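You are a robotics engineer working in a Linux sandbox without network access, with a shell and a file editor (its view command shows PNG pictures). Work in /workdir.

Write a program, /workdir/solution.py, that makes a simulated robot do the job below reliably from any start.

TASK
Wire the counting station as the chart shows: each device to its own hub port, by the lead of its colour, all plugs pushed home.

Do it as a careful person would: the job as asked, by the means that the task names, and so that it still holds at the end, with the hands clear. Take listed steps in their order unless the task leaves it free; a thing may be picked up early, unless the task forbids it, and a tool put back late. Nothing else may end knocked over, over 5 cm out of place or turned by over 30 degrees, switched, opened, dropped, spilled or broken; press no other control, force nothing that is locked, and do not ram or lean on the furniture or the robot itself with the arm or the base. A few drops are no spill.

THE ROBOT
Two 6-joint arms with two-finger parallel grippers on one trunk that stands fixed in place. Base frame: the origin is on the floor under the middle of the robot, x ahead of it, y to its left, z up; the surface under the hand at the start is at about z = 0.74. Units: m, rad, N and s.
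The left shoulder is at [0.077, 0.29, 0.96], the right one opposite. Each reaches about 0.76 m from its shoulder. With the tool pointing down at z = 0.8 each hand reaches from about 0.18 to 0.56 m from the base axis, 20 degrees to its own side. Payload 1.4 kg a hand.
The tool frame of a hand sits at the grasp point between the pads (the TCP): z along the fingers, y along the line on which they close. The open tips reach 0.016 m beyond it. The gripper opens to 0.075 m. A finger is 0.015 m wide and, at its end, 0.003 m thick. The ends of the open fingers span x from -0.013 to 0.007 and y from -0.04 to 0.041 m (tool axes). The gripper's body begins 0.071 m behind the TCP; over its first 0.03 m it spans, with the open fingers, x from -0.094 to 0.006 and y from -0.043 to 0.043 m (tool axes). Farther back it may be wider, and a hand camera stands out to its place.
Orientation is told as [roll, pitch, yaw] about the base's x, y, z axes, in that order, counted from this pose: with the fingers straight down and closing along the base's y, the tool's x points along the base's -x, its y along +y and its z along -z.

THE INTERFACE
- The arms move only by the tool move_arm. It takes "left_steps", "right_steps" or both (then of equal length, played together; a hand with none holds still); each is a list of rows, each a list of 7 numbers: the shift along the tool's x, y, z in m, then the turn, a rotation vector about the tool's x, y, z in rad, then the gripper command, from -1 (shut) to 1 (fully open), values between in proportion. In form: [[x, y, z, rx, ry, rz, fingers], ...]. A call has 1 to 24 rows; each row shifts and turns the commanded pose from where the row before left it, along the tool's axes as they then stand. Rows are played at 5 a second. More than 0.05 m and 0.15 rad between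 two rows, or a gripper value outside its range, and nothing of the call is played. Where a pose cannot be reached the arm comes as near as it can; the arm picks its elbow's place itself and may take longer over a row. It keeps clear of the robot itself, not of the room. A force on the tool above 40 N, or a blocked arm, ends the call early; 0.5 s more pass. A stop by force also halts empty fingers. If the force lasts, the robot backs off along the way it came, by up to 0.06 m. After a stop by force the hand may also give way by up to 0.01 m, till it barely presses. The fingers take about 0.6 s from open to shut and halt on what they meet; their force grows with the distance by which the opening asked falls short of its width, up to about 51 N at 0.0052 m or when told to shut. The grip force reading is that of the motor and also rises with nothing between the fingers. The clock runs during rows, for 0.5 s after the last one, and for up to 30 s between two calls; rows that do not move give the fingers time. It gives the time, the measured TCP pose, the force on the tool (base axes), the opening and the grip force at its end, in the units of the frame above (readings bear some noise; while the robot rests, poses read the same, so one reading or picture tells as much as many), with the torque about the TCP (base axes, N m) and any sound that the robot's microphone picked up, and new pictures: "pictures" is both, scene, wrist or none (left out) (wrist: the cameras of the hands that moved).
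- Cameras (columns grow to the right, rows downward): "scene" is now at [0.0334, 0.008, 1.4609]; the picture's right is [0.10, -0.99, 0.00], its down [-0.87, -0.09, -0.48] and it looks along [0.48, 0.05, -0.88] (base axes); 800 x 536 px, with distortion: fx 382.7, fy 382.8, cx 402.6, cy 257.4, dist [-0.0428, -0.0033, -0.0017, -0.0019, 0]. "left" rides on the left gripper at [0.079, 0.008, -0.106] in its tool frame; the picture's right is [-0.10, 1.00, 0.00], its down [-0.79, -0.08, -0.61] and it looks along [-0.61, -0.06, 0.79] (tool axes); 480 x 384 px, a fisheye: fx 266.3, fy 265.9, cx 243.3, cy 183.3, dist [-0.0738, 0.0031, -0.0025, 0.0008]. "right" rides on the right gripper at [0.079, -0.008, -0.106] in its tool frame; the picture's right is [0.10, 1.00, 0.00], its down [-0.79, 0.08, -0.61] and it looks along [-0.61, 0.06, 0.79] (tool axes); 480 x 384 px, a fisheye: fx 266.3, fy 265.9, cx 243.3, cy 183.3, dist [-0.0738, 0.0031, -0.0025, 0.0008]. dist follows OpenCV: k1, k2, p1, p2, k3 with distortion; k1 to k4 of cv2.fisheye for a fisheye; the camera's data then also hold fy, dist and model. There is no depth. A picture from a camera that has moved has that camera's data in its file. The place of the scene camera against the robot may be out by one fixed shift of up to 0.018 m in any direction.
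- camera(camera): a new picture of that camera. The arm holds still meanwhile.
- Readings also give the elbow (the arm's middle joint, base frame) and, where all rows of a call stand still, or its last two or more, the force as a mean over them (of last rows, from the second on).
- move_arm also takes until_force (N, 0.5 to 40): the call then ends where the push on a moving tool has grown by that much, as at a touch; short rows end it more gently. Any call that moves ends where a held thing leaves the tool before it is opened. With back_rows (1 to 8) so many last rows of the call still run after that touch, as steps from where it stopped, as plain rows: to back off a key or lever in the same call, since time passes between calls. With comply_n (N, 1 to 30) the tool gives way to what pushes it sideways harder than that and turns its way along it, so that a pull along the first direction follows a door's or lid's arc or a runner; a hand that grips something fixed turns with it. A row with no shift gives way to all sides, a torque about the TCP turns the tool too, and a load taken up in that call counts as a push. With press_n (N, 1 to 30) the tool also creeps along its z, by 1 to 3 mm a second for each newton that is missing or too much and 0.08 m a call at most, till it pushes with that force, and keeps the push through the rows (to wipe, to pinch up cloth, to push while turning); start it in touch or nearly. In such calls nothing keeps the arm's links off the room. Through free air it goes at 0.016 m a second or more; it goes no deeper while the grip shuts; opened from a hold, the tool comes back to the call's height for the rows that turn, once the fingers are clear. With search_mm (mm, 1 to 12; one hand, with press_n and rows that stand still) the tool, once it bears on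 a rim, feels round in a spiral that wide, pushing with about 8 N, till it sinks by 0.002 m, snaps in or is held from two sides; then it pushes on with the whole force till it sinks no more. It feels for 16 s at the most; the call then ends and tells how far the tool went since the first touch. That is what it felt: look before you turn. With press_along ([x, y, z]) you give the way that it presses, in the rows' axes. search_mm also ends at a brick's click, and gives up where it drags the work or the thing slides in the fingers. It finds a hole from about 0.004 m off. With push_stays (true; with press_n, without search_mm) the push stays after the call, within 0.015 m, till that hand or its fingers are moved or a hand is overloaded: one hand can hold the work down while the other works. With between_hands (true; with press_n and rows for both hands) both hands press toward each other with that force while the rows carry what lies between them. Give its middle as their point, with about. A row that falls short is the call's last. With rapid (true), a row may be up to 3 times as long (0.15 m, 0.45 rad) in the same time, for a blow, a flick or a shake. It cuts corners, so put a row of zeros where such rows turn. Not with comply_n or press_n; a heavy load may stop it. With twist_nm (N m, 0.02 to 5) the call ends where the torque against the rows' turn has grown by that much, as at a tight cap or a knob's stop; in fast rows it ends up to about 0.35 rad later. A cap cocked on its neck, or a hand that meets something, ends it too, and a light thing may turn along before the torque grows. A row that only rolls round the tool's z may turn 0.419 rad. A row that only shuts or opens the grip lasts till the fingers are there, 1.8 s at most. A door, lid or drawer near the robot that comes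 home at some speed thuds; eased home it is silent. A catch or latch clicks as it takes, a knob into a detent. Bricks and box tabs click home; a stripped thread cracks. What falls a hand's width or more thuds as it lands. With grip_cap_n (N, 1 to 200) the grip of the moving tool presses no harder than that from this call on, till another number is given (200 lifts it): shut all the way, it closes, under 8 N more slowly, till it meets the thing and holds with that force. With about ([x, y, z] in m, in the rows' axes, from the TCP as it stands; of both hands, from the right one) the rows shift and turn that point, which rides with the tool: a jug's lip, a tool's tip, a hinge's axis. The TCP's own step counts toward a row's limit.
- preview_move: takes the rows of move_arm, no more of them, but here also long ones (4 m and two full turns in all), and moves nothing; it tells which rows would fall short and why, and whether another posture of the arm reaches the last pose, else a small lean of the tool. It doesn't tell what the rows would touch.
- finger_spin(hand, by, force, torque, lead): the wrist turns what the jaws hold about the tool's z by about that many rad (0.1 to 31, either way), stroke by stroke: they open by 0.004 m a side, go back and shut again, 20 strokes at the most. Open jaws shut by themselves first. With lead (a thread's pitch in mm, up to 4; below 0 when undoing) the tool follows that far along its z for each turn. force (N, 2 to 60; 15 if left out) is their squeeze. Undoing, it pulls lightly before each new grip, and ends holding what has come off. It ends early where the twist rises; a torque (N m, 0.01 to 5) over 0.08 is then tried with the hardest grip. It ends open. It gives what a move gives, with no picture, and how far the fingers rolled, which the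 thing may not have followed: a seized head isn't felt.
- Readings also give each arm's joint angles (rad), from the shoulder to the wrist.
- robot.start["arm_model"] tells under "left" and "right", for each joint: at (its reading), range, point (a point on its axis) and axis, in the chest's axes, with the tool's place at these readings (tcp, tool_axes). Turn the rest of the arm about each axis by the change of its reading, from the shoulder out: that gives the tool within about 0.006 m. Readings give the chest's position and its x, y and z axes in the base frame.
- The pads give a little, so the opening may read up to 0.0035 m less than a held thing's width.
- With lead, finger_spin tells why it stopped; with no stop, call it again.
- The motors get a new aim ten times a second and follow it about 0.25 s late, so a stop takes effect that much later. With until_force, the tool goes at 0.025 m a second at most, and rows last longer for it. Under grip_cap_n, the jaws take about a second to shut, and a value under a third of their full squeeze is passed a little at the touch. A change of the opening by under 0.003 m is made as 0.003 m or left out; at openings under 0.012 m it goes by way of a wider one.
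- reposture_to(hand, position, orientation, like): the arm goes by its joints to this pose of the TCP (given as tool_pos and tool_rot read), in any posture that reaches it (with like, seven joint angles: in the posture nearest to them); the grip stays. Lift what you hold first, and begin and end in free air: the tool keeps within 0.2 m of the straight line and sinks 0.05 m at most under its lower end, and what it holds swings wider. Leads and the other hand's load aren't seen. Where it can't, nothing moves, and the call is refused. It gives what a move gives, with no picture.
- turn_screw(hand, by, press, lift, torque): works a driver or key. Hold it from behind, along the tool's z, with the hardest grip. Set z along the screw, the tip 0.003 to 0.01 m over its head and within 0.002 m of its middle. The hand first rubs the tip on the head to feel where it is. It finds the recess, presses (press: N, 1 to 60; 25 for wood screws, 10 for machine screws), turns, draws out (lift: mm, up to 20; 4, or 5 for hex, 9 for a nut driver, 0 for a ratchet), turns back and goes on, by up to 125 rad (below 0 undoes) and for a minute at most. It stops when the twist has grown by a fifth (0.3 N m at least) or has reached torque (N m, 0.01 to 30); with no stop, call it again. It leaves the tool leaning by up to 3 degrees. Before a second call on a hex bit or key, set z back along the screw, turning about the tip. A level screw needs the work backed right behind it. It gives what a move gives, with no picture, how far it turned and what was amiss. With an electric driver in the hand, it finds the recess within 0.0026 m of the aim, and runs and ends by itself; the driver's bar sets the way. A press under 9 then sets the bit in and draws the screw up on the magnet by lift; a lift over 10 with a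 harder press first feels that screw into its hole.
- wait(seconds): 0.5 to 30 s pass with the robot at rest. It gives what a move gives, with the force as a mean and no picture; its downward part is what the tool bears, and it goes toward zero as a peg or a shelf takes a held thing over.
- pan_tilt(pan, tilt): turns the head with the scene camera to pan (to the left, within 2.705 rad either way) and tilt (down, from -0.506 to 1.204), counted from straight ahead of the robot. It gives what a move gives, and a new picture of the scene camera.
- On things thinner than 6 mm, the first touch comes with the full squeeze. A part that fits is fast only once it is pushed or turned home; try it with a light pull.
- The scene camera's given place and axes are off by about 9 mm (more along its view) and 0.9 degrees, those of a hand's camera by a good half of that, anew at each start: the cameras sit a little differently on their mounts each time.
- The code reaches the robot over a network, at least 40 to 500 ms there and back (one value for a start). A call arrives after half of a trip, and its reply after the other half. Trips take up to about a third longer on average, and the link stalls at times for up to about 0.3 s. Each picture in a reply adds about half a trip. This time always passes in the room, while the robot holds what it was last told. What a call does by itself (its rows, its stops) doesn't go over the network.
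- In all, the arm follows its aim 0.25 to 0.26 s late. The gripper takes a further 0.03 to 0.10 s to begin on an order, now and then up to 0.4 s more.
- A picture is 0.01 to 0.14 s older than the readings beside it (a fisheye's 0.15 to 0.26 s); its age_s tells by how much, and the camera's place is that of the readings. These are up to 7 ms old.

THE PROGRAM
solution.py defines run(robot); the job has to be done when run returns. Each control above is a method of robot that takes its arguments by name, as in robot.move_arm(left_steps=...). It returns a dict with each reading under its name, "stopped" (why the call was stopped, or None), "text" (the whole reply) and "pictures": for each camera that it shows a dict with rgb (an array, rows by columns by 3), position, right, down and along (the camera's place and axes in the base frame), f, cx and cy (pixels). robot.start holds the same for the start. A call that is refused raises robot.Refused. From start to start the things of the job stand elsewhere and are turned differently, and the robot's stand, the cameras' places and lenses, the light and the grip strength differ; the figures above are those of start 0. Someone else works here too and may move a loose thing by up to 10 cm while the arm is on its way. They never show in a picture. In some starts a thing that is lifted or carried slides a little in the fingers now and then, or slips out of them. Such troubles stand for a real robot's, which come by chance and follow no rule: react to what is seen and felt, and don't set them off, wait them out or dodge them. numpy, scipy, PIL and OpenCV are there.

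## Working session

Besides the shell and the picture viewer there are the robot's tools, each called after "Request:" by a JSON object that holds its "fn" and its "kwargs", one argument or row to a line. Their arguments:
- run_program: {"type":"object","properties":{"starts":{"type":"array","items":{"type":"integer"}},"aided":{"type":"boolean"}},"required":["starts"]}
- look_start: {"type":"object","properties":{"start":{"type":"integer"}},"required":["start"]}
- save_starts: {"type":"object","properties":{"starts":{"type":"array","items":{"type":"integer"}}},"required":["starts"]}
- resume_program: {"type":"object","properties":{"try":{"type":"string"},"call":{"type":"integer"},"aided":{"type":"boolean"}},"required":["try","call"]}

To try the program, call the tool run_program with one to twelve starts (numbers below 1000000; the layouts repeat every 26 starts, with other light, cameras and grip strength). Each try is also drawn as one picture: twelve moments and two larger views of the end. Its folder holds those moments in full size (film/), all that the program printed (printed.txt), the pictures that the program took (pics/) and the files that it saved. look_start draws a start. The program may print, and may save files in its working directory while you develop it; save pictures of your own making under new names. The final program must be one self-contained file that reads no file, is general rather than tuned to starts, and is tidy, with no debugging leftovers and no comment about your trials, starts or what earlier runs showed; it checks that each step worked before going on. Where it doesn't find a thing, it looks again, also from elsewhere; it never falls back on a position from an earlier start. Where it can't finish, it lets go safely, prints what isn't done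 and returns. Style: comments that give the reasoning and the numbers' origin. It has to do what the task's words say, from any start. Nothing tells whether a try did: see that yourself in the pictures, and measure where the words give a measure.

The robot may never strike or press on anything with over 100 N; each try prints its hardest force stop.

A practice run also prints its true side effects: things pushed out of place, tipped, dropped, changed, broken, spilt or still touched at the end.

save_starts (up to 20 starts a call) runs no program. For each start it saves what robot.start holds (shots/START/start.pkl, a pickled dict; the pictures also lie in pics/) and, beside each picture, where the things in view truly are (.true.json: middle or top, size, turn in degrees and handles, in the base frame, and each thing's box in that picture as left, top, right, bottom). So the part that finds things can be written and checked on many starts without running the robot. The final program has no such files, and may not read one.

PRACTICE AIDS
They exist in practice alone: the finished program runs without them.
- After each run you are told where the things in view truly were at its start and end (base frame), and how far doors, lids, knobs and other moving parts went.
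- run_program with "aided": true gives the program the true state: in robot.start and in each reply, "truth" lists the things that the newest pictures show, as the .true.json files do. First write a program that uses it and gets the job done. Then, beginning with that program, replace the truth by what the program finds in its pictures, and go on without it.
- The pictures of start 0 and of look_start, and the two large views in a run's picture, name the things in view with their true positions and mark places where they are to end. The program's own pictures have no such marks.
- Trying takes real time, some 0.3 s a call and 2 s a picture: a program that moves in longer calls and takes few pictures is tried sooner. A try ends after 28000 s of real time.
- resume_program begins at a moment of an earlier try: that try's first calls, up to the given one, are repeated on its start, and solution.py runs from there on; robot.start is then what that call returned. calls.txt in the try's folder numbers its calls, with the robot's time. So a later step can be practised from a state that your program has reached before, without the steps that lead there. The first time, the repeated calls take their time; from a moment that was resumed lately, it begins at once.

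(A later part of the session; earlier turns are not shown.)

```bash
cd /workdir; cat runs/048_start77777/log.txt | cut -c1-220 | head -300
```

```text
  19    46 cal left 5 True [-0.8 -0.2  0.3  0.4 -1.4  0.9]
  19    46 cal right 5 True [-0.  -0.4  0.1 -1.6  1.2  3.4]
  19    46 station [481.3  16.  740. ] [0. 0. 0.]
  20    46 SURVEY home []
  21    46 SURVEY home []
  21    46   sees radi blue flat( -85,-161, 111) s486 f0.80 m0.94 blue jack( -40,-145, 109) s310 f0.78 m0.90
  22    54   hover blue flat( -84,-162, 111) s0 f0.00 m0.96 tilt 2 off [ 0.9 -0.9  0.8] marks 57
  22    54   hover blue jack( -39,-146, 110) s0 f0.00 m0.97 tilt 1 off [ 0.5 -0.8  0.6] marks 57
  22    54   pair blue pair( -63,-155, 110) s0 f0.00 m0.96 w 61.1 gap 34.5 True
  26    60   takefit pair along 0.0025 marks 86 m 0.94 loose 0.94 moved [ 0.  -0.1  0. ] [ 0.  -0.1  0. ] [(np.float64(0.94), 95), (np.float64(0.96), 75)]
  27    67   took right pitch (0, False, 0) blue pair( -63,-155, 110) s0 f0.00 m0.94 w 26.4 held [-12.7   0.   10.8] [-180.     0.2 -180. ] end in plug [-17.7  -0.   -5.2]
  27    67   carry right pair [ -83.4 -210.3   29. ] [  0.    0.  -51.6] (0.1,)
  33    83   part blue flat( -79,-207, -55) s0 f0.00 m0.96 blue jack( -91,-218, -46) s0 f0.00 m0.76 gap 2.5
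  44   100 SURVEY home []
  44   100   sees radi blue flat( -58,-213, -53) s541 f0.90 m0.95 blue jack(-104,-230, -50) s324 f0.87 m0.93
  45   100 SURVEY home []
  45   100   sees radi red flat(-100, 113,-120) s485 f0.81 m0.96 red square(-141, 137,-119) s457 f0.79 m0.96
  46   110   hover red flat( -99, 114,-120) s0 f0.00 m0.95 tilt 1 off [1.1 0.7 0.7] marks 193
  46   110   hover red square(-141, 137,-121) s0 f0.00 m0.96 tilt 0 off [ 0.6 -0.1 -0. ] marks 193
  46   110   pair red pair(-119, 125,-120) s0 f0.00 m0.95 w 63.8 gap 31.9 True
  49   115   takefit pair along 0.0025 marks 157 m 0.92 loose 0.92 moved [-0.4  0.8  0. ] [-0.4  0.8  0. ] [(np.float64(0.97), 96), (np.float64(0.92), 82)]
  50   123   took left pitch (-0.3, False, 0) red pair(-120, 126,-120) s0 f0.00 m0.92 w 31.6 held [-11.6   0.   15.2] [179.6 -17.3 180. ] end in plug [-15.6   0.   -5.7]
  50   123   carry left pair [-86.5 138.5  29.8] [  0.  -17.2  51.6] (0.1,)
  56   139   part red flat( -90, 141,  47) s0 f0.00 m0.98 red square( -76, 130,  55) s0 f0.00 m0.80 gap 2.3
  66   155 SURVEY home []
  66   155   sees radi red flat( -87, 164,  47) s522 f0.89 m0.96 red square( -57, 141,  55) s496 f0.88 m0.95
  67   163   hover red flat( -87, 163,  47) s0 f0.00 m0.97 tilt 1 off [-0.3 -0.8  0.1] marks 167
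  67   163   hover red square( -58, 140,  55) s0 f0.00 m0.96 tilt 2 off [-0.6 -1.2 -0.1] marks 167
  67   163   pair red pair( -73, 152,  51) s0 f0.00 m0.96 w 53.0 gap 21.3 True
  71   169   takefit pair along 0.0003 marks 142 m 0.95 loose 0.96 moved [-0.   0.1  0. ] [-0.2 -0.3  0. ] [(np.float64(0.95), 64), (np.float64(0.96), 65)]
  72   177   took right pitch (-0.6, False, 0) red pair( -73, 152,  51) s0 f0.00 m0.95 w 31.0 held [-9.1  0.  20.5] [179.9 -34.8 180. ] end in plug [-14.2   0.   -4.4]
  72   177   carry right pair [ -56.9 -300.    29. ] [  0.  -34.4  -0. ] (0.1,)
  78   191   part red flat( -53,-292,  -4) s0 f0.00 m0.90 red square( -53,-310,   5) s0 f0.00 m0.80 gap 1.9
  88   206 SURVEY home []
  88   206   sees radi red flat( -30,-282,  -7) s551 f0.90 m0.96 red square( -30,-316,   5) s541 f0.85 m0.94
  89   206 SURVEY home []
  89   206   sees radi blue flat( -58,-213, -53) s542 f0.90 m0.97 blue jack(-104,-230, -50) s319 f0.85 m0.94
  90   206 SURVEY home []
  90   206   sees radi red flat( -30,-282,  -7) s549 f0.90 m0.96 red square( -30,-316,   5) s536 f0.84 m0.95
  91   216   hover red flat( -32,-283,  -6) s0 f0.00 m0.95 tilt -0 off [-1.5 -0.8 -0.1] marks 135
  94   221   takefit flat along 0.0003 marks 113 m 0.96 loose 0.96 moved [ 0.2  0.  -0.8] [-0.7  0.1 -0.5] [(np.float64(0.96), 52)]
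  96   226   took right pitch (-0.7, False, 0) red flat( -31,-283,  -6) s0 f0.00 m0.96 w 15.8 held [-10.3   0.   24.3] [180. -43. 180.] end in plug [-16.9   0.   -4.3]
  96   226   carry right flat [-51.1 -66.   44.8] [  0. -43.   0.] (0.048, False)
 101   234     tip flat [-19.3  -0.   -1. ] rpy [-0.1 -1.1 -0.1] m0.74 end [-17.   -3.8] p-41.5 F [0. 0. 0.] marks 172
 103   238     tip flat [-4.1  1.9  0.5] rpy [0.  0.1 0.2] m0.70 end [-19.2  -3.4] p-41.9 F [ 0. -1.  0.] marks 168
 105   243     tip flat [ 3.7 -0.7 -0.5] rpy [-0.3  0.4  0. ] m0.81 end [-19.2  -3.5] p-42.3 F [-5.  1. -1.] marks 167
 105   243     push flat 12
 107   247     tip flat [ 5.8 -0.6 -0.6] rpy [-0.2  0.2 -0.1] m0.83 end [-19.2  -3.5] p-42.6 F [-2. -1. -1.] marks 169
 107   247     push flat 19
 108   252    ! move_arm None snap []
 114   265   inspect 5 x -0.2 m0.86 marks 358
 117   270 SURVEY home [5]
 117   270   sees radi red square( -71,-255, -52) s492 f0.85 m0.97
 118   275   hover red square( -72,-254, -53) s0 f0.00 m0.94 tilt 2 off [-0.7  0.6  0.1] marks 95
 121   280   takefit square along 0.0003 marks 66 m 0.90 loose 0.90 moved [ 0.1 -0.1 -0.6] [ 0.4 -0.6 -0.7] [(np.float64(0.9), 51)]
 123   285   took right pitch (-0.7, False, 0) red square( -72,-254, -52) s0 f0.00 m0.90 w 13.8 held [-11.8   0.   22.8] [180.  -39.3 180. ] end in plug [-17.3   0.   -5.3]
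 123   285   carry right square [ -54.6 -165.1   44.2] [  0.  -39.3   0. ] (0.048, False)
 128   294     tip square [-18.   -0.3  -0.8] rpy [-0.1  0.8 -0.6] m0.76 end [-18.   -5.4] p-39.8 F [ 0.  0. -1.] marks 205
 130   298     tip square [-3.2  2.2  1.3] rpy [-0.   0.8  0.1] m0.82 end [-18.6  -5.1] p-40.6 F [-1.  0.  0.] marks 194
 132   303     tip square [ 4.3 -0.8  0. ] rpy [ 0.2 -1.5 -0. ] m0.79 end [-18.7  -5.1] p-39.5 F [-5. -1. -2.] marks 185
 132   303     push square 12
 134   308     tip square [ 8.  -0.3  0.6] rpy [ 0.3 -1.7 -0.3] m0.80 end [-18.8  -5.1] p-38.7 F [-3.  0.  1.] marks 184
 134   308     push square 19
 135   314    ! move_arm None snap []
 141   327   inspect 6 x 0.1 m0.88 marks 305
 144   331 SURVEY home [5, 6]
 144   331   sees radi blue flat( -60,-209, -56) s525 f0.87 m0.97 blue jack( -90,-219, -49) s301 f0.80 m0.94
 145   338   hover blue flat( -61,-208, -56) s0 f0.00 m0.96 tilt 1 off [-0.3  0.7 -0.1] marks 113
 148   342   takefit flat along 0.0003 marks 97 m 0.71 loose 0.70 moved [ 0.1 -0.2 -0.4] [ 0.3 -0.6 -0.6] [(np.float64(0.71), 40)]
 150   347   took right pitch (-0.7, False, 0) blue flat( -61,-209, -55) s0 f0.00 m0.71 w 15.8 held [-10.    0.   24.9] [180. -42. 180.] end in plug [-17.1   0.   -3.4]
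 150   347   carry right flat [-51.1  66.   45.8] [  0. -42.   0.] (0.085, True)
 155   357     tip flat [-18.2  -1.4   5.6] rpy [ 0.3 -1.1 -0.4] m0.79 end [-17.2  -3.7] p-41.0 F [1. 0. 1.] marks 138
 157   361     tip flat [-6.8  1.5  3.4] rpy [ 0.3 -0.7  0.2] m0.79 end [-17.2  -3.9] p-40.7 F [-0. -0.  1.] marks 95
 159   366     tip flat [ 1.8  0.4 -0.2] rpy [-0.4  0.   0.2] m0.84 end [-17.3  -3.6] p-40.9 F [-8. -1.  2.] marks 86
 159   366     push flat 12
 161   370     tip flat [ 3.8  0.2 -0.4] rpy [-0.1 -0.2  0.2] m0.91 end [-17.3  -3.7] p-41.0 F [-4.  0.  3.] marks 85
 161   370     push flat 19
 162   375    ! move_arm None snap []
 170   394   inspect 2 x -0.4 m0.84 marks 319
 173   398 SURVEY home [2, 5, 6]
 173   398   sees radi blue jack(-107,-109, -68) s269 f0.68 m0.92
 174   405   hover blue jack(-106,-109, -69) s0 f0.00 m0.93 tilt 14 off [1.  0.4 2.4] marks 112
 176   409   takefit jack along 0.0003 marks 70 m 0.70 loose 0.70 moved [-0.1 -0.2 -3. ] [-0.  -0.6 -3.6] [(np.float64(0.7), 42)]
 178   414   took left pitch (-0.7, False, 0) blue jack(-106,-109, -69) s0 f0.00 m0.70 w 8.7 held [-9.7  0.  22.9] [180.  -27.9 180. ] end in plug [-16.2   0.   -0.8]
 178   414   carry left jack [-51.3 180.6  49.7] [  0.  -27.9   0. ] (0.085, True)
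 183   424     tip jack [-14.8  -1.6   4.7] rpy [-0.5 -0.6 -0.1] m0.83 end [-16.8  -1.7] p-27.8 F [ 1. -0.  0.] marks 205
 185   428     tip jack [-2.7 -2.   1.1] rpy [-0.3 -1.   0.2] m0.96 end [-17.3  -1.1] p-27.0 F [-0.  1. -1.] marks 203
 187   433     tip jack [ 4.2  0.6 -0.3] rpy [-0.2 -0.2 -0. ] m0.94 end [-17.2  -1.3] p-27.0 F [-5.  0. -2.] marks 193
 187   433     push jack 12
 189   438     tip jack [ 7.8  0.9 -0. ] rpy [-0.3 -1.6  0.2] m0.96 end [-17.2  -1.3] p-26.1 F [ 0. -2. -2.] marks 195
 189   438     push jack 19
 190   445    ! move_arm None snap []
 196   457   inspect 1 x -0.5 m0.93 marks 271
 199   462 SURVEY home [1, 2, 5, 6]
 199   462   sees radi yellow flat( -53,-418,-166) s583 f0.85 m0.96 yellow slim( -64,-372,-167) s461 f0.88 m0.89
 200   467   hover yellow flat( -55,-420,-167) s0 f0.00 m0.96 tilt -1 off [-1.5 -2.5 -0.4] marks 200
 200   467   hover yellow slim( -65,-373,-167) s0 f0.00 m0.97 tilt -1 off [-0.7 -1.3 -0.6] marks 200
 200   467   pair yellow pair( -60,-398,-167) s0 f0.00 m0.96 w 63.1 gap 33.2 True
 202   471   takefit pair along 0.0025 marks 136 m 0.95 loose 0.95 moved [-0.1 -0.1  0. ] [-0.1 -0.1  0. ] [(np.float64(0.96), 60), (np.float64(0.95), 54)]
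 203   479   took right pitch (-0.3, True, 0) yellow pair( -60,-398,-166) s0 f0.00 m0.95 w 29.3 held [14.5  0.   8.7] [179.9  17.4   0. ] end in plug [-11.3   0.   -4.1]
 203   479   carry right pair [ -93.7 -252.5   29.8] [  0.  -17.2 -99.8] (0.2,)
 209   495   part yellow flat(-100,-254,  80) s0 f0.00 m0.00 yellow slim( -83,-257,  80) s0 f0.00 m0.00 gap 2.0
 219   512 SURVEY home [1, 2, 5, 6]
 219   512   sees radi yellow flat(-110,-240,  78) s512 f0.80 m0.88 yellow slim( -59,-256,  79) s418 f0.81 m0.91
 220   519   hover yellow flat(-111,-240,  80) s0 f0.00 m0.97 tilt -1 off [-1.  -0.5 -0.5] marks 150
 220   519   hover yellow slim( -59,-257,  79) s0 f0.00 m0.98 tilt 0 off [-0.7 -1.5  0.1] marks 150
 220   519   pair yellow pair( -86,-249,  79) s0 f0.00 m0.97 w 68.3 gap 38.5 True
 223   524   takefit pair along 0.0025 marks 62 m 0.94 loose 0.94 moved [-0.6 -1.3  0. ] [-0.6 -1.3  0. ] [(np.float64(0.94), 80), (np.float64(0.96), 74)]
 224   532   took right pitch (-0.3, False, 0) yellow pair( -87,-250,  79) s0 f0.00 m0.94 w 29.4 held [-9.9  0.  16.4] [-180.  -17. -180.] end in plug [-14.4  -0.   -4. ]
 224   532   carry right pair [ -73.3 -257.3   29.8] [  0.  -17.2  28.6] (0.1,)
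 229   543   part yellow flat( -74,-251,  28) s0 f0.00 m0.71 yellow slim( -68,-267,  33) s0 f0.00 m0.72 gap 1.7
 239   558 SURVEY home [1, 2, 5, 6]
 239   558   sees radi yellow flat( -59,-232,  26) s532 f0.85 m0.86 yellow slim( -41,-265,  31) s450 f0.88 m0.89
 240   558 SURVEY home [1, 2, 5, 6]
 240   558   sees radi yellow flat( -60,-232,  26) s532 f0.85 m0.86 yellow slim( -41,-265,  31) s443 f0.86 m0.90
 241   569   hover yellow slim( -43,-266,  30) s0 f0.00 m0.96 tilt 1 off [-1.5 -1.3  0.4] marks 220
 244   574   takefit slim along 0.0003 marks 156 m 0.90 loose 0.91 moved [ 0.1 -0.2 -0.7] [-1.4 -1.2 -0.2] [(np.float64(0.9), 42)]
 246   579   took right pitch (-0.7, False, 0) yellow slim( -43,-267,  31) s0 f0.00 m0.90 w 11.8 held [-9.3  0.  23.4] [180.  -40.4 180. ] end in plug [-15.7   0.   -3.7]
 246   579   carry right slim [ -47.3 -290.4   45.8] [  0.  -40.4   0. ] (0.048, False)
 251   588     tip slim [-17.9  -0.3   0.5] rpy [-0.1  0.4  0.1] m0.81 end [-16.3  -2.9] p-40.8 F [-1.  1.  0.] marks 99
 253   591     tip slim [-4.1  2.2  0.4] rpy [-0.2  0.   0.3] m0.87 end [-17.2  -2.9] p-41.0 F [-0. -1. -1.] marks 91
 255   597     tip slim [ 2.1  0.1 -0.2] rpy [-0.  -0.3  0.1] m0.80 end [-17.2  -2.7] p-40.5 F [-8. -1.  0.] marks 93
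 255   597     push slim 12
 257   601     tip slim [ 3.2 -0.3 -0.1] rpy [-0.1 -0.5 -0.1] m0.71 end [-17.3  -2.8] p-40.5 F [-2.  0. -2.] marks 91
 257   601     push slim 19
 259   608     tip slim [ 4.2 -0.5 -0. ] rpy [ 0.1 -0.4 -0.1] m0.79 end [-17.3  -3.2] p-40.5 F [-2.  0. -2.] marks 89
 259   608     push slim 25
 260   613    ! move_arm stopped in row 20 (right hand): the arm was blocked; the commanded pose is now the measured one snap []
 267   628   inspect 7 x 0.3 m0.93 marks 226
 270   632 SURVEY home [1, 2, 5, 6, 7]
 270   632   sees radi yellow flat( -60,-232,  28) s530 f0.84 m0.88
 271   637   hover yellow flat( -61,-233,  27) s0 f0.00 m0.96 tilt 0 off [-1.3 -1.3  0.3] marks 206
 273   641   takefit flat along 0.0003 marks 206 m 0.93 loose 0.95 moved [-0.1  0.1 -0.6] [-1.7 -0.7 -0.1] [(np.float64(0.93), 54)]
 275   646   took right pitch (-0.7, False, 0) yellow flat( -61,-233,  27) s0 f0.00 m0.93 w 15.8 held [-10.2   0.   23.7] [180.  -40.2 180. ] end in plug [-16.6   0.   -4. ]
 275   646   carry right flat [-50.1 -22.   45.5] [  0.  -40.2   0. ] (0.085, True)
 280   656     tip flat [-18.8  -0.6   3.5] rpy [ 0.1 -0.7  0. ] m0.82 end [-17.5  -4.4] p-39.4 F [-1. -1.  0.] marks 161
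 282   659     tip flat [-5.8  0.8  0.7] rpy [ 0.2  0.9 -0.1] m0.84 end [-17.4  -4. ] p-40.7 F [-0. -0.  0.] marks 131
 284   664     tip flat [0.4 2.1 1.3] rpy [-0.1  0.   0.6] m0.79 end [-17.4  -4. ] p-40.6 F [-7. -0.  1.] marks 124
 286   670     tip flat [ 0.3 -1.1 -2.2] rpy [-0.5  0.4 -0. ] m0.78 end [-17.5  -4. ] p-40.5 F [-6.  0.  2.] marks 120
 288   675     tip flat [0.6 1.3 0. ] rpy [-0.2  0.5  0.7] m0.80 end [-17.5  -3.7] p-40.9 F [-8.  0.  1.] marks 122
 288   675     push flat 12
 290   679     tip flat [ 0.6  1.4 -0.1] rpy [-0.1  0.4  0.6] m0.86 end [-17.5  -3.9] p-41.0 F [-3. -0.  0.] marks 126
 292   684     tip flat [ 2.4 -0.4  0.2] rpy [-0.2 -0.7  0.1] m0.80 end [-17.5  -4. ] p-40.5 F [-4.  0. -1.] marks 126
 292   684     push flat 12
 294   688     tip flat [ 4.1 -0.7  0.1] rpy [-0.1  0.   0. ] m0.87 end [-17.5  -4.2] p-40.7 F [-1. -0. -1.] marks 127
 294   688     push flat 19
 295   694    ! move_arm None snap []
 301   706   inspect 4 x -0.3 m0.81 marks 334
 304   711 SURVEY home [1, 2, 4, 5, 6, 7]
 304   711   sees radi green flat(-126, 281,-178) s487 f0.81 m0.85 green barrel(-127, 329,-179) s328 f0.78 m0.82
 305   717   hover green flat(-127, 282,-176) s0 f0.00 m0.92 tilt 0 off [-0.8  1.   0.3] marks 160
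 305   717   hover green barrel(-130, 330,-178) s0 f0.00 m0.88 tilt 4 off [-2.5  0.4  1.9] marks 160
 305   717   pair green pair(-128, 304,-177) s0 f0.00 m0.88 w 62.2 gap 34.3 True
 309   723   takefit pair along 0.0025 marks 95 m 0.94 loose 0.94 moved [-0.3 -0.2  0. ] [-0.3 -0.2  0. ] [(np.float64(0.96), 84), (np.float64(0.94), 76)]
 310   730   took left pitch (0, True, 0) green pair(-128, 304,-177) s0 f0.00 m0.94 w 27.3 held [15.5  0.  11.6] [-179.9   -0.     0. ] end in plug [-10.5  -0.   -4.4]
 310   730   carry left pair [-85.9 352.   29. ] [  0.    0.  128.4] (0.2,)
 316   747   part green flat^-8( -73, 351, -57) s0 f0.00 m0.69 green barrel( -90, 347, -52) s0 f0.00 m0.65 gap 1.5
 326   764 SURVEY home [1, 2, 4, 5, 6, 7]
 326   764   sees radi green flat( -60, 351, -54) s557 f0.84 m0.92 green barrel(-100, 330, -56) s369 f0.80 m0.83
 327   770   hover green flat( -61, 353, -55) s0 f0.00 m0.95 tilt 0 off [-1.3  2.5  0.4] marks 138
 327   770   hover green barrel(-100, 330, -58) s0 f0.00 m0.93 tilt -1 off [0.1 0.1 0.3] marks 138
 327   770   pair green pair( -79, 343, -56) s0 f0.00 m0.93 w 59.3 gap 31.5 True
 331   776   takefit pair along 0.0003 marks 160 m 0.58 loose 0.62 moved [0.4 0.1 0. ] [ 0.9 -0.6 -0. ] [(np.float64(0.94), 72), (np.float64(0.58), 24)]
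 332   784   took left pitch (-0.6, False, 0) green pair( -79, 343, -56) s0 f0.00 m0.58 w 27.1 held [-10.3   0.   21.2] [179.4 -34.4 180. ] end in plug [-15.5   0.   -4.3]
 332   784   carry left pair [-77.6 354.5  29. ] [  0.  -34.4 -28.6] (0.1,)
 337   794   part green flat( -66, 356, -34) s0 f0.00 m0.73 green barrel( -84, 349, -28) s0 f0.00 m0.74 gap 1.5
 347   809 SURVEY home [1, 2, 4, 5, 6, 7]
 347   809   sees radi green flat( -49, 357, -39) s553 f0.85 m0.90 green barrel( -88, 330, -38) s369 f0.84 m0.78
 348   809 SURVEY home [1, 2, 4, 5, 6, 7]
 348   809   sees radi green flat( -48, 357, -39) s551 f0.84 m0.93 green barrel( -87, 330, -38) s365 f0.83 m0.77
 349   817   hover green barrel( -89, 333, -40) s0 f0.00 m0.94 tilt -1 off [-2.1  2.6  0.8] marks 163
 352   822   takefit barrel along 0.0003 marks 108 m 0.80 loose 0.72 moved [ 0.6 -0.7 -0. ] [ 2.4 -2.2 -2.1] [(np.float64(0.8), 22)]
 354   826   took left pitch (-0.7, False, 0) green barrel( -89, 332, -40) s0 f0.00 m0.80 w 9.7 held [-11.5   0.   25.4] [180.  -48.9 180. ] end in plug [-18.    0.   -6.2]
 354   826   carry left barrel [-53.8 317.2  42. ] [  0.  -48.9   0. ] (0.048, False)
 359   836     tip barrel [-14.6   1.    1.8] rpy [-0.1 -5.7  0.1] m0.90 end [-20.5  -4.1] p-43.3 F [0. 0. 0.] marks 99
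 361   840     tip barrel [-3.6 -0.2 -0.2] rpy [ 0.  -0.6 -0. ] m0.87 end [-21.3  -4. ] p-42.6 F [-0. -0. -0.] marks 91
 363   846     tip barrel [ 1.   0.7 -0.2] rpy [0.3 0.4 0.2] m0.80 end [-21.3  -3.8] p-42.7 F [-5.  1. -3.] marks 87
 363   846     push barrel 12
 365   850     tip barrel [ 4.   0.8 -0.9] rpy [0.6 0.3 0.3] m0.78 end [-21.3  -4.1] p-43.2 F [-0.  1. -5.] marks 86
 365   850     push barrel 19
 367   857     tip barrel [ 5.6  1.1 -1.2] rpy [0.5 0.5 0.2] m0.82 end [-21.3  -4. ] p-43.7 F [-1.  0. -5.] marks 87
 367   857     push barrel 25
 368   862    ! move_arm stopped in row 16 (left hand): the force on the tool passed its limit at 43 N (the readings are from after the stop); the commanded pose is now the measured one None []
 371   863     tip barrel [0.3 0.3 7.2] rpy [-0.3  1.   0.3] m0.92 end [-21.3  -4.2] p-43.8 F [0. 0. 0.] marks 91
 373   869     tip barrel [ 3.7  0.8 -0.4] rpy [ 0.3 -1.5 -0.1] m0.80 end [-21.3  -4.2] p-43.8 F [-7. -0.  1.] marks 86
 373   869     push barrel 12
 375   873     tip barrel [ 4.9  0.8 -0.9] rpy [ 0.7 -0.7  0.1] m0.79 end [-21.3  -3.9] p-44.7 F [-4.  0. -1.] marks 87
 375   873     push barrel 19
 377   880     tip barrel [ 5.6  0.7 -1. ] rpy [ 0.5 -1.   0.1] m0.87 end [-21.2  -3.9] p-45.1 F [-3.  1. -0.] marks 87
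 377   880     push barrel 25
 378   887    ! move_arm stopped in row 24 (left hand): the arm was blocked; the commanded pose is now the measured one snap []
 385   901   inspect 0 x -2.6 m0.89 marks 191
 388   905 SURVEY home [0, 1, 2, 4, 5, 6, 7]
 388   905   sees radi green flat( -48, 359, -46) s543 f0.84 m0.91
 389   910   hover green flat( -49, 362, -45) s0 f0.00 m0.94 tilt 1 off [-1.7  2.9  0.4] marks 126
 393   916   takefit flat along 0.0003 marks 93 m 0.72 loose 0.74 moved [ 0.3 -0.1 -1.3] [ 0.8 -0.7 -1.6] [(np.float64(0.72), 47)]
 395   921   took left pitch (-0.7, False, 0) green flat( -49, 362, -46) s0 f0.00 m0.72 w 15.8 held [-10.2   0.   23.8] [180.  -40.6 180. ] end in plug [-16.6   0.   -4. ]
 395   921   carry left flat [-50.2  22.   45.4] [  0.  -40.6   0. ] (0.085, True)
 400   932     tip flat [-15.3  -0.2   3.9] rpy [-0.3 -0.9  0. ] m0.85 end [-18.   -4.4] p-39.5 F [-1. -0.  0.] marks 148
 402   935     tip flat [-4.1 -2.   2.5] rpy [-0.1 -0.4 -0.3] m0.82 end [-19.5  -4.1] p-39.2 F [ 0.  1. -0.] marks 122
 404   940     tip flat [3.5 0.4 0.4] rpy [ 0.2 -0.2  0.1] m0.70 end [-19.4  -4.1] p-39.3 F [-7.  2.  1.] marks 116
 404   940     push flat 12
 406   944     tip flat [4.7 0.8 0.3] rpy [ 0.1 -0.4  0.2] m0.00 end [-19.4  -4.1] p-39.3 F [-3.  1.  1.] marks 116
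 406   944     push flat 19
 407   950    ! move_arm None snap []
 413   963   inspect 3 x -0.1 m0.94 marks 298
 414   966   inspect 0 x -2.1 m0.91 marks 184
 414   966   inspect 1 x -0.6 m0.97 marks 184
 415   969   inspect 2 x -0.2 m0.86 marks 290
 415   969   inspect 3 x -0.2 m0.92 marks 290
 418   978   inspect 4 x -0.3 m0.92 marks 313
 418   978   inspect 5 x -1.3 m0.84 marks 313
 419   981   inspect 6 x -1.9 m0.89 marks 224
 419   981   inspect 7 x 0.9 m0.97 marks 224
 420   983   inspect 6 x -1.5 m0.87 marks 264
All eight plugs are home.
 422   988 END home [0, 1, 2, 3, 4, 5, 6, 7] cpu 61 MB 194
```

```bash
cd /workdir; ls runs/048_start77777 | head -30; ls runs/048_start77777/film; cat runs/048_start77777/printed.txt | tail -30 | cut -c1-250; cat tmp/pics.py
```

```text
calls.txt
cp_020.pkl
cp_021.pkl
cp_044.pkl
cp_045.pkl
cp_066.pkl
cp_088.pkl
cp_089.pkl
cp_090.pkl
cp_117.pkl
cp_144.pkl
cp_173.pkl
cp_199.pkl
cp_219.pkl
cp_239.pkl
cp_240.pkl
cp_270.pkl
cp_304.pkl
cp_326.pkl
cp_347.pkl
cp_348.pkl
cp_388.pkl
film
film.png
log.txt
ov_022_000.jpg
ov_022_001.jpg
ov_027_002.jpg
ov_033_003.jpg
ov_046_004.jpg
00_0s.png
01_44s.png
02_85s.png
03_155s.png
04_224s.png
05_332s.png
06_462s.png
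07_559s.png
08_632s.png
09_765s.png
10_857s.png
11_988s.png
import sys,glob,cv2,numpy as np,os
d=sys.argv[1];rs=[tuple(map(int,(x.split('-')*2)[:2])) for x in sys.argv[2].split(',')];n=int(sys.argv[3])
F=[f for f in sorted(glob.glob('/workdir/runs/%s/pics/*.png'%d)) if any(a<=int(os.path.basename(f)[:3])<=b for a,b in rs)]
w=1560//n;h=w*4//5;T=[]
for f in F:
    im=cv2.imread(f)
    if 'scene' in f: im=im[120:400,100:450] if len(sys.argv)<5 else im[120:400,350:700]
    else: im=im[::-1,::-1]
    im=cv2.resize(im,(w,h),interpolation=cv2.INTER_AREA);cv2.putText(im,os.path.basename(f),(4,16),0,0.55,(0,255,255),2);T.append(im)
while len(T)%n: T.append(T[0]*0)
cv2.imwrite('/workdir/tmp/b.png',np.vstack([np.hstack(T[i:i+n]) for i in range(0,len(T),n)]))
```

```bash
cd /workdir; cat dev/p5_job.py
```

```text
# ---------------------------------------------------------------------------
# The job
# ---------------------------------------------------------------------------
TABLE_AREA = (-0.205, 0.14, -0.62, 0.62)    # where leads are looked for: from the table's edge to the chart
NARROW = 0.011          # a finger does not get between two plugs that lie closer than this
ROUNDS = 3
FLATTEST = -0.78        # with a hand pitched back this far, its camera is 1 cm over the table
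MOST_BEND = 0.9         # a plug that is laid down further round from its cable's pull flips when it is let go
TIP_OVER = 0.8          # a plug on edge falls over from 0.5 to 0.7 rad on, by its kind
SPRING_BACK = 0.7       # else it turns back by about this share of that angle
CALIBRATION_POSES = [   # x, y, z, pitch, yaw for the left hand: they show labels and move every joint
    (-0.13, 0.14, 0.13, -0.5, -0.2), (-0.13, 0.22, 0.07, -0.55, -0.9), (-0.07, 0.05, 0.05, -0.65, 0),
    (-0.12, 0, 0.06, -0.4, 0.8), (-0.11, 0.06, 0.11, -0.1, 0)]
SPARE_POSES = [(-0.15, y, 0.1, -0.2, 0) for y in (0.1, 0.2, 0.02, 0.3, 0.15, 0.25)]


class Lead:
    def __init__(self, colour, ports):
        self.colour = colour
        self.hub, self.device = sorted(ports, key=lambda port: PORTS[port][0] != "hub")
        self.ports = [self.hub, self.device]
        self.side = np.sign(PORTS[self.device][1])
        # Every cable is 0.10 to 0.13 m longer than the way between its ports.
        self.length = abs(PORTS[self.hub][1] - PORTS[self.device][1]) + 0.12
        self.long = self.length > 0.3
        self.cells = np.zeros((0, 2))   # where the head camera last saw its colour on the table
        self.loose = []                 # and its plugs there
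        self.staged = False             # whether it lies as well as a carry by both plugs can make it
        self.tipping = 1                # the way that a plug on edge is tipped over next
        self.wrong = []                 # readings of plugs that the fingers or a closer look disproved


class Job:
    def __init__(self, robot):
        self.robot = robot
        self.arms = [Arm(robot, "left"), Arm(robot, "right")]
        self.station, self.view, self.hold, self.leads = None, None, None, []
        self.plugged = {}       # the plugs that are in their ports, home or not, as last seen
        self.failed = set()     # the grasps that have failed since the last one that held
        self.home = set()       # the ports whose plug was pushed home and has been flush at every look since

    # -- looking ------------------------------------------------------------
    def prepare(self):
        """Find the station, and learn each arm's errors from its labels."""
        for arm in self.arms:
            arm.opening = OPEN_WIDTH
            arm.park()
        for head in (None, (0, 1.0), (0.3, 1.0), (-0.3, 1.0), (0, 0.75)):
            reply = self.robot.pan_tilt(pan=head[0], tilt=head[1]) if head else self.robot.camera(camera="scene")
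            self.view = View(reply["pictures"]["scene"])
            self.station = find_station(self.view)
            if self.station:
                break
        else:
            raise Trouble("the station is not in sight")
        self.leads = [Lead(colour, [port for port, own in enumerate(self.station.colours) if own == colour])
                      for colour in COLOURS]
        for arm in self.arms:
            arm.station, arm.base = self.station, inverse(self.station.frame)
            for count, (x, y, z, pitch, yaw) in enumerate(CALIBRATION_POSES + SPARE_POSES):
                if count >= len(CALIBRATION_POSES) and arm.fingertip_pixels() is not None:
                    break
                arm.local = np.eye(4)
                goal = pose(hand_axes(0, pitch, yaw * arm.sign), [x, y * arm.sign, z])
                arm.note_fingertips(arm.look(arm.move(goal, picture=True)))
            arm.park()

    def survey(self):
        """A head picture with both arms out of the way."""
        if any("pop" in sound for arm in self.arms for sound in arm.sounds):    # a plug has come out somewhere
            self.inspect_all()
        self.clear_hands()
        view = View(self.robot.camera(camera="scene")["pictures"]["scene"])
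        view.pose, self.view = self.view.pose, view
        free = 1 - device_mask(view)
        for lead in self.leads:
            # A cable is two pixels wide here and pales by the blur; specks of grain are shorter than it.
            tinted = (view.tints[lead.colour] * free > 0.7).astype(np.uint8)
            _, parts, sizes, _ = cv2.connectedComponentsWithStats(tinted)
            pixels = np.argwhere((parts > 0) & (sizes[parts, cv2.CC_STAT_AREA] > 12))[:, ::-1]
            cells = view.on_level(pixels, 0.004)[:, :2] if len(pixels) else np.zeros((0, 2))
            lead.cells = cells[np.all((cells > TABLE_AREA[::2]) & (cells < TABLE_AREA[1::2]), axis=1)]

    def look_down(self, x, y):
        """A picture from a hand that points down: finer than the head's, and it shows what is beside the devices."""
        arm = self.engage(self.arms_for(y)[0])
        arm.opening = OPEN_WIDTH
        poses = [pose(hand_axes(0, pitch, 0), [x + 0.1 * pitch, y, SAFE_Z]) for pitch in (0, -0.1, -0.2, -0.35)]
        goal = next((goal for goal in poses if arm.reaches(goal, margin=0.04)), poses[-1])
        view = arm.look(arm.travel(goal, picture=True))
        return view, arm.finger_mask(view)

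    def seated(self, view, hidden, port):
        """The plug that this picture shows in the port, or None. One that has left the hand may hang by its tip."""
        colour, kind, mouth = self.station.colours[port], PORTS[port][2], port_frame(port)
        hidden = widened(np.maximum(hidden, surroundings(view, port, colour)), 1)

        def trial(gap, droop, yaw, spread):
            pivot = mouth @ pose(euler(0, -droop, yaw))
            return Plug(colour, kind, pivot @ shift(-gap, 0, 0)).fit(view, spread, (3, 2, 2), pivot, hidden)

        plug = max((trial(gap, 0, 0, [0.003, 0.0003, 0.0002, 0.02, 0.01, 0.02]) for gap in (0, 0.003, 0.006, 0.009)),
                   key=lambda plug: plug.match + 10 * plug.frame[0, 3])
        if plug.match < 0.75:
            hanging = max((trial(SHAPES[kind].tip * out, droop, yaw, [0.001, 0.0005, 0.0005, 0.03, 0.1, 0.1])
                           for out, droop, yaw in product((0.4, 0.8), (0.1, 0.3, 0.5, 0.7), (0, -0.2, 0.2))),
                          key=lambda plug: plug.support)
            if hanging.match > max(0.6, plug.match + 0.15):
                return hanging
        return plug if plug.match > 0.45 else None

    def inspect(self, *ports):
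        """See from above which of these neighbouring ports hold a plug, and whether it is still flush."""
        self.let_go()
        middle, seen, flush = np.mean([PORTS[port][1] for port in ports]), {}, set()
        for x, y in ((-0.04, 0), (-0.05, 0.06), (-0.05, -0.06)):
            view, hidden = self.look_down(x, middle + y)
            for port in set(ports) - flush:
                plug = self.seated(view, hidden, port)
                if plug:
                    seen[port] = plug
                    # A round plug has next to no shoulder, so its outline tells its depth less well.
                    if -plug.frame[0, 3] < HOME_GAP * (2 if plug.shape.round else 1):
                        flush.add(port)
            if flush >= self.home & set(ports):
                break
        self.home -= set(ports) - flush
        self.plugged = {**{port: plug for port, plug in self.plugged.items() if port not in ports}, **seen}

    def inspect_all(self):
        for arm in self.arms:
            arm.sounds.clear()
        for port in range(0, len(PORTS), 2):
            self.inspect(port, port + 1)

    def loose_plugs(self, lead, view, hidden=0, area=TABLE_AREA):
        """The lead's plugs that lie in an area of this picture, by their ports."""
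        hidden = np.maximum(hidden, device_mask(view))
        for plug in self.plugged.values():
            hidden = np.maximum(hidden, plug.silhouette(view, 2))
        ports = [port for port in lead.ports if port not in self.plugged]
        kinds = [PORTS[port][2] for port in ports]
        readings = [plug for plug in search(view, lead.colour, kinds, hidden, area)
                    if not any(plug.kind == other.kind and np.linalg.norm(plug.middle - other.middle) < 0.012
                               for other in lead.wrong)]
        return dict(zip(ports, share_out(readings, kinds).values()))

    def seek(self, lead, y):
        return self.loose_plugs(lead, *self.look_down(-0.07, y), (*TABLE_AREA[:2], y - 0.16, y + 0.16))

    def find(self, lead, *ports):
        """The plugs for these ports, from the head picture or else from closer by."""
        plugs = self.loose_plugs(lead, self.view)
        near = np.median(lead.cells[:, 1]) if len(lead.cells) else PORTS[ports[0]][1]
        for y in sorted((0.45, 0.27, 0.09, -0.09, -0.27, -0.45), key=lambda y: abs(y - near)):
            if not all(plugs[port] for port in ports):
                plugs = self.seek(lead, y)
        if not all(plugs[port] for port in ports):
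            lead.wrong.clear()
            raise Trouble("a plug is not in sight")
        lead.loose = [plug for plug in plugs.values() if plug]
        return [plugs[port] for port in ports]

    def other(self, arm):
        return self.arms[arm is self.arms[0]]

    def engage(self, arm):
        self.other(arm).park()
        return arm

    # -- planning -----------------------------------------------------------
    def boxes(self, but=None):
        """What the hand has to keep clear of: the devices and the plugs in them."""
        plugs = [(-BODY - CONE, 0, PORTS[port][1] - 0.009, PORTS[port][1] + 0.009, 0, PORT_Z + 0.006, 0)
                 for port in self.plugged if port != but]
        return np.array([*DEVICES, *plugs])

    def arms_for(self, *ys):
        return self.arms if sum(ys) > 0 else self.arms[::-1]

    def grasps(self, plug, y=0.0):
        """The ways to take a plug or a pair, by classes: upright with room to spare first, those that failed last."""
        arms, boxes = self.arms_for(plug.middle[1], y), self.boxes()
        for failed, (room, leans) in product((False, True), ((0.005, [0]), (0.005, [1, -1]), (0.001, [0, 1, -1]))):
            grasps = [Grasp(arm, pitch, reverse, lean)
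                      for lean, pitch, reverse, arm in product(leans, (-0.3, -0.6, 0, FLATTEST), (False, True), arms)]
            grasps = [grasp for grasp in grasps if (grasp in self.failed) == failed and grasp.fits(plug, boxes, room)]
            if grasps:
                yield grasps

    def plugging_grasps(self, plug, port):
        """The grasps with which this plug could be pushed home."""
        grasps = [Grasp(arm, pitch) for arm in self.arms_for(plug.middle[1], PORTS[port][1])
                  for pitch in (-0.7, -0.75, -0.6, -0.5, FLATTEST)]
        return [grasp for grasp in grasps if abs(plug.roll) < MOST_ROLL + 0.05
                and grasp.fits(plug, self.boxes(port), 0.002, port_frame(port))]

    def direct_grasp(self, plug, port):
        """One of those with which it can also be taken, or None."""
        grasps = [grasp for grasp in self.plugging_grasps(plug, port) if grasp not in self.failed]
        boxes = self.boxes(port)
        return next((grasp for room in (0.005, 0.001) for grasp in grasps if grasp.fits(plug, boxes, room)), None)

    def clutter(self, lead, plug):
        """All that lies on the table but for this plug and its cable."""
        return cKDTree(np.concatenate(
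            [other.cells for other in self.leads if other is not lead] + [[[1.0, 0]]]
            + [mate.footprint / 1000 for mate in lead.loose if mate.kind != plug.kind]))

    def within_length(self, lead, place):
        """Whether the cable reaches this place without tugging at a plug that is in its port."""
        return all(np.hypot(place[0] + BODY + CONE, place[1] - PORTS[port][1]) < lead.length - 0.05
                   for port in lead.ports if port in self.plugged)

    def spots(self, lead, plug):
        """Places to lay a plug down at, the best first, each with the heading that the plug will come to rest in."""
        taken = self.clutter(lead, plug)
        behind, boxes, spots = apply(plug.frame, [-0.13, 0, 0]), self.boxes(), []
        for x, y in product((-0.07, -0.09, -0.11, -0.13), np.arange(-0.45, 0.46, 0.015)):
            drawn = np.array([x, y]) - behind[:2]
            pull = np.arctan2(drawn[1], drawn[0])
            for bend in np.linspace(-MOST_BEND, MOST_BEND, 9):
                spot = lying(plug.colour, plug.kind, (x, y), pull + bend)
                cover = apply(spot.frame, np.outer(np.arange(0.01, -0.06, -0.015), [1, 0, 0]))
                if not self.within_length(lead, cover[-1]):
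                    continue
                gaps = np.minimum(taken.query(cover[:, :2])[0], box_gaps(cover, boxes))
                rest = wrap(pull + (1 - SPRING_BACK) * bend)
                cost = (np.maximum(0, 0.03 - gaps).sum() + 0.3 * np.linalg.norm(spot.middle - plug.middle)
                        + max(0, 0.11 - np.linalg.norm(drawn))      # a cable can be drawn but not pushed
                        + 0.03 * abs(rest) + 0.02 * bend ** 2)
                spots.append((cost, len(spots), spot, rest, wrap(pull - heading(plug.frame)) + bend))
        return [entry[2:] for entry in sorted(spots)[:500]]

    def detour(self, lead, plug, port):
        """A grasp, and the tool's pose at a free spot from which the plug can then be taken for plugging in."""
        boxes, spots = self.boxes(), self.spots(lead, plug)
        later = self.plugging_grasps(lying(plug.colour, plug.kind, plug.middle, 0), port)
        # The hand rolls a plug level, or one on edge past its tipping point: the other way if that did not last.
        rolls = [0] if abs(plug.roll) < ON_EDGE else [plug.roll + TIP_OVER * lead.tipping * way for way in (1, -1)]
        for grasps in self.grasps(plug):
            yaws = [hand_angles(grasp.tool(plug))[2] for grasp in grasps]
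            # Best with room for a swing of 17 degrees either way; at the least, a step in the right direction.
            for roll, swings, (spot, rest, turned) in product(rolls, ((-0.3, 0.3), (0,), ()), spots):
                spot = lying(plug.colour, plug.kind, spot.middle, heading(spot.frame), roll)
                # The hand has to go round the way that the cable does, or it winds the cable up.
                grasp = next((grasp for grasp, yaw in zip(grasps, yaws) if abs(yaw + turned) < np.pi
                              and grasp.fits(plug, boxes, carried_to=spot.frame)), None)
                laid = (lying(plug.colour, plug.kind, spot.middle, rest + swing) for swing in swings)
                if grasp and all(any(next_grasp.fits(way, boxes) for next_grasp in later) for way in laid):
                    return grasp, grasp.carried(plug, spot.frame)
        raise Trouble("no grasp reaches the plug")

    # -- acting -------------------------------------------------------------
    def hover(self, grasp, plug):
        """A picture from 5 cm over a grasp; a little aside where a device is close, as the aim is not yet exact."""
        arm = self.engage(grasp.arm)
        arm.opening = grasp.opening(plug)
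        goals = [shift(x, y, 0.05) @ grasp.tool(plug) for x, y in ((0, 0), (-0.01, 0), (0, 0.01), (0, -0.01))]
        goal = max(goals, key=lambda goal: (arm.reaches(goal, margin=0.04),
                                            min(arm.clearance(goal, arm.opening, self.boxes()), 0.01)))
        return arm.look(arm.travel(goal, picture=True))

    def fetch(self, lead, port, plug):
        """Take a loose plug. Returns the spot to lay it at, or None if it can go straight into its port."""
        for _ in range(4):
            grasp, spot = self.direct_grasp(plug, port), None
            if not grasp:
                grasp, spot = self.detour(lead, plug, port)
            seen = plug.found_again(self.hover(grasp, plug))
            if seen.match < 0.55:
                seen = self.seek(lead, np.clip(plug.middle[1], -0.45, 0.45))[port]
                if not seen:
                    lead.wrong.append(plug)
                    raise Trouble("the plug is not where it was seen")
                plug = seen
                continue
            planned, plug = plug, seen
            if (grasp.fits(plug, self.boxes(), 0.001) and abs(np.sin(plug.roll - planned.roll)) < MOST_ROLL
                    and np.linalg.norm(plug.middle - planned.middle) < 0.02):
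                break
        else:
            raise Trouble("the looks at the plug do not agree")
        self.hold = hold = Hold(grasp, plug)
        hold.take()
        self.failed.clear()
        hold.check()
        if spot is None and not hold.flush:
            if abs(grasp.arm.width + PAD_GIVE - SHAPES[PORTS[sum(lead.ports) - port][2]].width) < 0.0008:
                lead.wrong.append(plug)     # it is the lead's other plug
            raise Trouble(f"the fingers hold {1000 * grasp.arm.width:.1f} mm, which is not the plug's width")
        lead.wrong.clear()
        if abs(plug.roll) > ON_EDGE:
            lead.tipping *= -1
        return spot

    def way_to(self, goal):
        """The height for carrying one plug, and whether by the lane. Low is best: lifted, it twists its lead over."""
        low, high = sorted((goal[1, 3], self.hold.arm.pose[1, 3]))
        crossing = any(low - 0.02 < PORTS[port][1] < high + 0.02 for port in self.plugged)
        return (TRAIL_Z, True) if crossing else (PORT_Z + 0.014, False)

    def lay_at(self, spot):
        self.hold.carry(shift(0, 0, 0.015) @ spot, *self.way_to(spot))
        self.hold.lay()
        self.hold = None

    def watch(self, arm, port):
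        """Bring this hand's camera to see the port from the side, over the cables and clear of the other hand."""
        arm.opening = 0.02
        for gap, pitch, yaw in product((0.135, 0.16), (-0.75, -0.5), (1.2, 1.0, 0.8)):
            axes = hand_axes(0, pitch, -yaw * arm.sign)
            end = np.array([-0.025 - gap / np.tan(yaw), PORTS[port][1] + gap * arm.sign, 0.08])
            goal = pose(axes, end - axes @ FINGER_END)
            if arm.reaches(goal) and arm.clearance(goal, arm.opening, self.boxes()) > 0.01:
                try:
                    arm.travel(goal, 0.11, rest=1)
                    return arm
                except Trouble:     # the robot keeps its arms further apart than that
                    continue
        raise Trouble("the other hand cannot watch the port")

    def plug_in(self, port):
        """Push the held plug home, and see that it stays when the hand is off."""
        witness = self.watch(self.other(self.hold.arm), port)
        self.hold.insert(port, witness, self.boxes())
        self.plugged[port], self.hold = self.hold.plug, None
        self.home.add(port)
        witness.park()
        self.inspect(port)

    def retake(self, port):
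        """A plug sticks in its port but is not home: push it on if it is straight, else draw it out and lay it down."""
        level = self.plugged.pop(port).moved(shift(-0.003, 0, 0) @ port_frame(port))
        grasp = self.direct_grasp(level, port)
        if not grasp:
            raise Trouble("no grasp reaches the plug in its port")
        view = self.hover(grasp, level)
        plug = self.seated(view, grasp.arm.finger_mask(view), port)
        if not plug:
            raise Trouble("the plug is not in its port after all")
        # The hand cannot pitch back with a drooping plug: its camera would be in the table.
        self.hold = Hold(grasp._replace(pitch=grasp.pitch - tilt(plug.frame)), plug)
        self.hold.take_in_port()
        if abs(tilt(plug.frame)) > 0.15:
            return self.let_go()
        self.plug_in(port)

    def connect(self, lead, port):
        """One step towards having this plug home: turn it the right way, plug it in, or push it the last bit."""
        if port in self.plugged:
            return self.retake(port)
        plug, = self.find(lead, port)
        pair = Pair(lead.loose) if len(lead.loose) == 2 else None
        if pair and pair.tidy and pair.gap < NARROW:
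            return self.separate(pair)
        spot = self.fetch(lead, port, plug)
        if spot is not None:
            return self.lay_at(spot)
        goal = self.hold.tool(shift(-0.018 - self.hold.plug.shape.tip, 0, 0) @ port_frame(port))
        self.hold.carry(goal, *self.way_to(goal))
        self.plug_in(port)

    def bay(self, lead):
        """The y at which a lead is laid out: its first plug then goes straight in, and leaves room at the second."""
        return PORTS[lead.device][1] + 0.034 if lead.long else PORTS[lead.hub][1] - 0.034

    def crowding(self, lead, frame):
        """How much of other leads lies where this one would, with its plugs at that frame."""
        x, y, _ = apply(inverse(frame), np.concatenate(
            [np.pad(other.cells, ((0, 0), (0, 1))) for other in self.leads if other is not lead])).T
        return np.count_nonzero((np.abs(y) < 0.048) & (x < 0.03) & (x > (-0.07 if lead.long else -0.15)))

    def berth(self, lead, pair, yaw):
        """The frame to lay a pair at: its bay if that is free, else a free place outside the other short lead's."""
        def frame(y):
            return pose(euler(0, 0, yaw), [-0.05 - 0.045 * abs(np.sin(yaw)), y, 0.005]) @ shift(BODY / 2, 0, 0)

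        bays = [self.bay(other) for other in self.leads if other is not lead and not other.long]
        places = [y for y in self.bay(lead) + np.arange(-0.4, 0.401, 0.01)
                  if abs(y) < 0.4 and all(abs(y - bay) > 0.1 for bay in bays) and (y * lead.side > 0 or not lead.long)]
        return frame(min(places, key=lambda y: abs(y - self.bay(lead)) + 0.02 * self.crowding(lead, frame(y))))

    def approach(self, grasp, pair):
        """Bring the hand over a pair, and see from there that the grasp still suits it."""
        pair = pair.found_again(self.hover(grasp, pair))
        if pair.match < 0.55 or not pair.tidy or not grasp.fits(pair, self.boxes(), 0.001):
            raise Trouble("the lead is not where it was seen")
        self.hold = Hold(grasp, pair)
        return pair

    def separate(self, pair):
        grasps = next(self.grasps(pair), None)
        if not grasps:
            raise Trouble("no grasp reaches the lead")
        pair = self.approach(grasps[0], pair)
        self.hold.part(pair)
        self.hold = None

    def lay_out(self, lead):
        """Carry a whole lead by both plugs to its bay, facing the devices as nearly as a hand can turn it."""
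        pair, boxes = Pair(self.find(lead, *lead.ports)), self.boxes()
        if not pair.tidy:
            lead.staged = True
            return
        # A long lead lies aslant, with its loop to the outside: the table is not deep enough for it.
        berths = [self.berth(lead, pair, yaw) for yaw in -lead.side * np.arange(0.5 * lead.long, 1.9, 0.1)]
        if pair.middle[0] > -0.06:      # from beside a device it may have to be drawn into the open first
            berths.append(shift(-0.05, 0, 0) @ pair.frame)
        berth, grasp = next(((berth, grasp) for grasps in self.grasps(pair, self.bay(lead)) for berth in berths
                             for grasp in grasps if grasp.fits(pair, boxes, carried_to=berth)), (None, None))
        if not grasp:
            raise Trouble("no grasp reaches the lead")
        twist = pose_twist(inverse(berth) @ pair.frame)
        if np.linalg.norm(twist[:2]) < 0.025 and abs(twist[5]) < 0.45:
            lead.staged = True
            return
        goal = grasp.carried(pair, berth)
        self.approach(grasp, pair)
        self.hold.take()
        self.failed.clear()
        # The loop hangs clear of the table on the way, and is then drawn out behind the plugs.
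        height, run_in = (0.2, 0.07) if lead.long and abs(twist[5]) > 1.2 else (0.1, 0.04)
        self.hold.carry(shift(0, 0, 0.012) @ goal, height, run_in=run_in * berth[:3, 0])
        self.hold.lay()
        self.hold = None

    def let_go(self):
        """After trouble: set down what a hand holds, well back from the devices."""
        hold, self.hold = self.hold, None
        if not hold:
            return
        arm = hold.arm
        if hold.held is None:
            self.failed.add(hold.grasp)
        if arm.opening == 0 and arm.width > 0.004 and apply(arm.pose, FINGER_END)[2] > 0.012:
            arm.nudge(min(0, -0.09 - arm.pose[0, 3]), 0, 0, 0.05)
            hold.lay()
        else:
            hold.let_go()

    def clear_hands(self):
        self.let_go()
        for arm in self.arms:
            arm.park()

    def attempt(self, step, *arguments):
        """Whether a step went through. A picture that shows too little can also make a fit fail."""
        try:
            step(*arguments)
            return True
        except (Trouble, self.robot.Refused, ValueError, cv2.error) as trouble:
            print("Setback:", trouble)
            return False

    def afresh(self, step, *arguments):
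        """Attempt a step with empty hands, on a new head picture."""
        return self.attempt(self.survey) and self.attempt(step, *arguments)

    def stage(self, lead):
        """A wrist turns so little that a long lead takes up to three carries, and each of them may fail."""
        lead.staged = any(port in self.plugged for port in lead.ports)
        for _ in range(7):
            if not lead.staged:
                self.afresh(self.lay_out, lead)

    def wire(self, lead):
        """The plug that lies before its port goes in first; the other's long way then leaves no end loose."""
        for port in lead.ports[::-1] if lead.long else lead.ports:
            for _ in range(7):
                if port not in self.home and not self.afresh(self.connect, lead, port):
                    self.attempt(self.inspect, port)    # the plug may have stayed in the port

    def work(self):
        if not (self.attempt(self.prepare) or self.attempt(self.prepare)):
            return
        self.attempt(self.survey)
        # The short leads lie on each other's side, so the first may have to wait beside its bay for the second.
        first, second = sorted((lead for lead in self.leads if not lead.long),
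                               key=lambda lead: self.crowding(lead, shift(-0.036, self.bay(lead), 0)))
        for _ in range(ROUNDS):
            for lead in (first, second, first):
                self.stage(lead)
            for lead in sorted(self.leads, key=lambda lead: lead.long):
                if lead.long:
                    self.stage(lead)
                self.wire(lead)
            self.attempt(self.inspect_all)
            if len(self.home) == len(PORTS):
                break

    def report(self):
        colours = self.station.colours if self.station else ["unseen"] * len(PORTS)
        missing = [f"the {colour} lead at the {name}" for port, ((name, _, _), colour) in enumerate(zip(PORTS, colours))
                   if port not in self.home]
        print("Not plugged home: " + ", ".join(missing) + "." if missing else "All eight plugs are home.")


def run(robot):
    job = Job(robot)
    try:
        job.work()
    finally:
        if not job.attempt(job.clear_hands):
            job.attempt(job.clear_hands)
        job.report()
```

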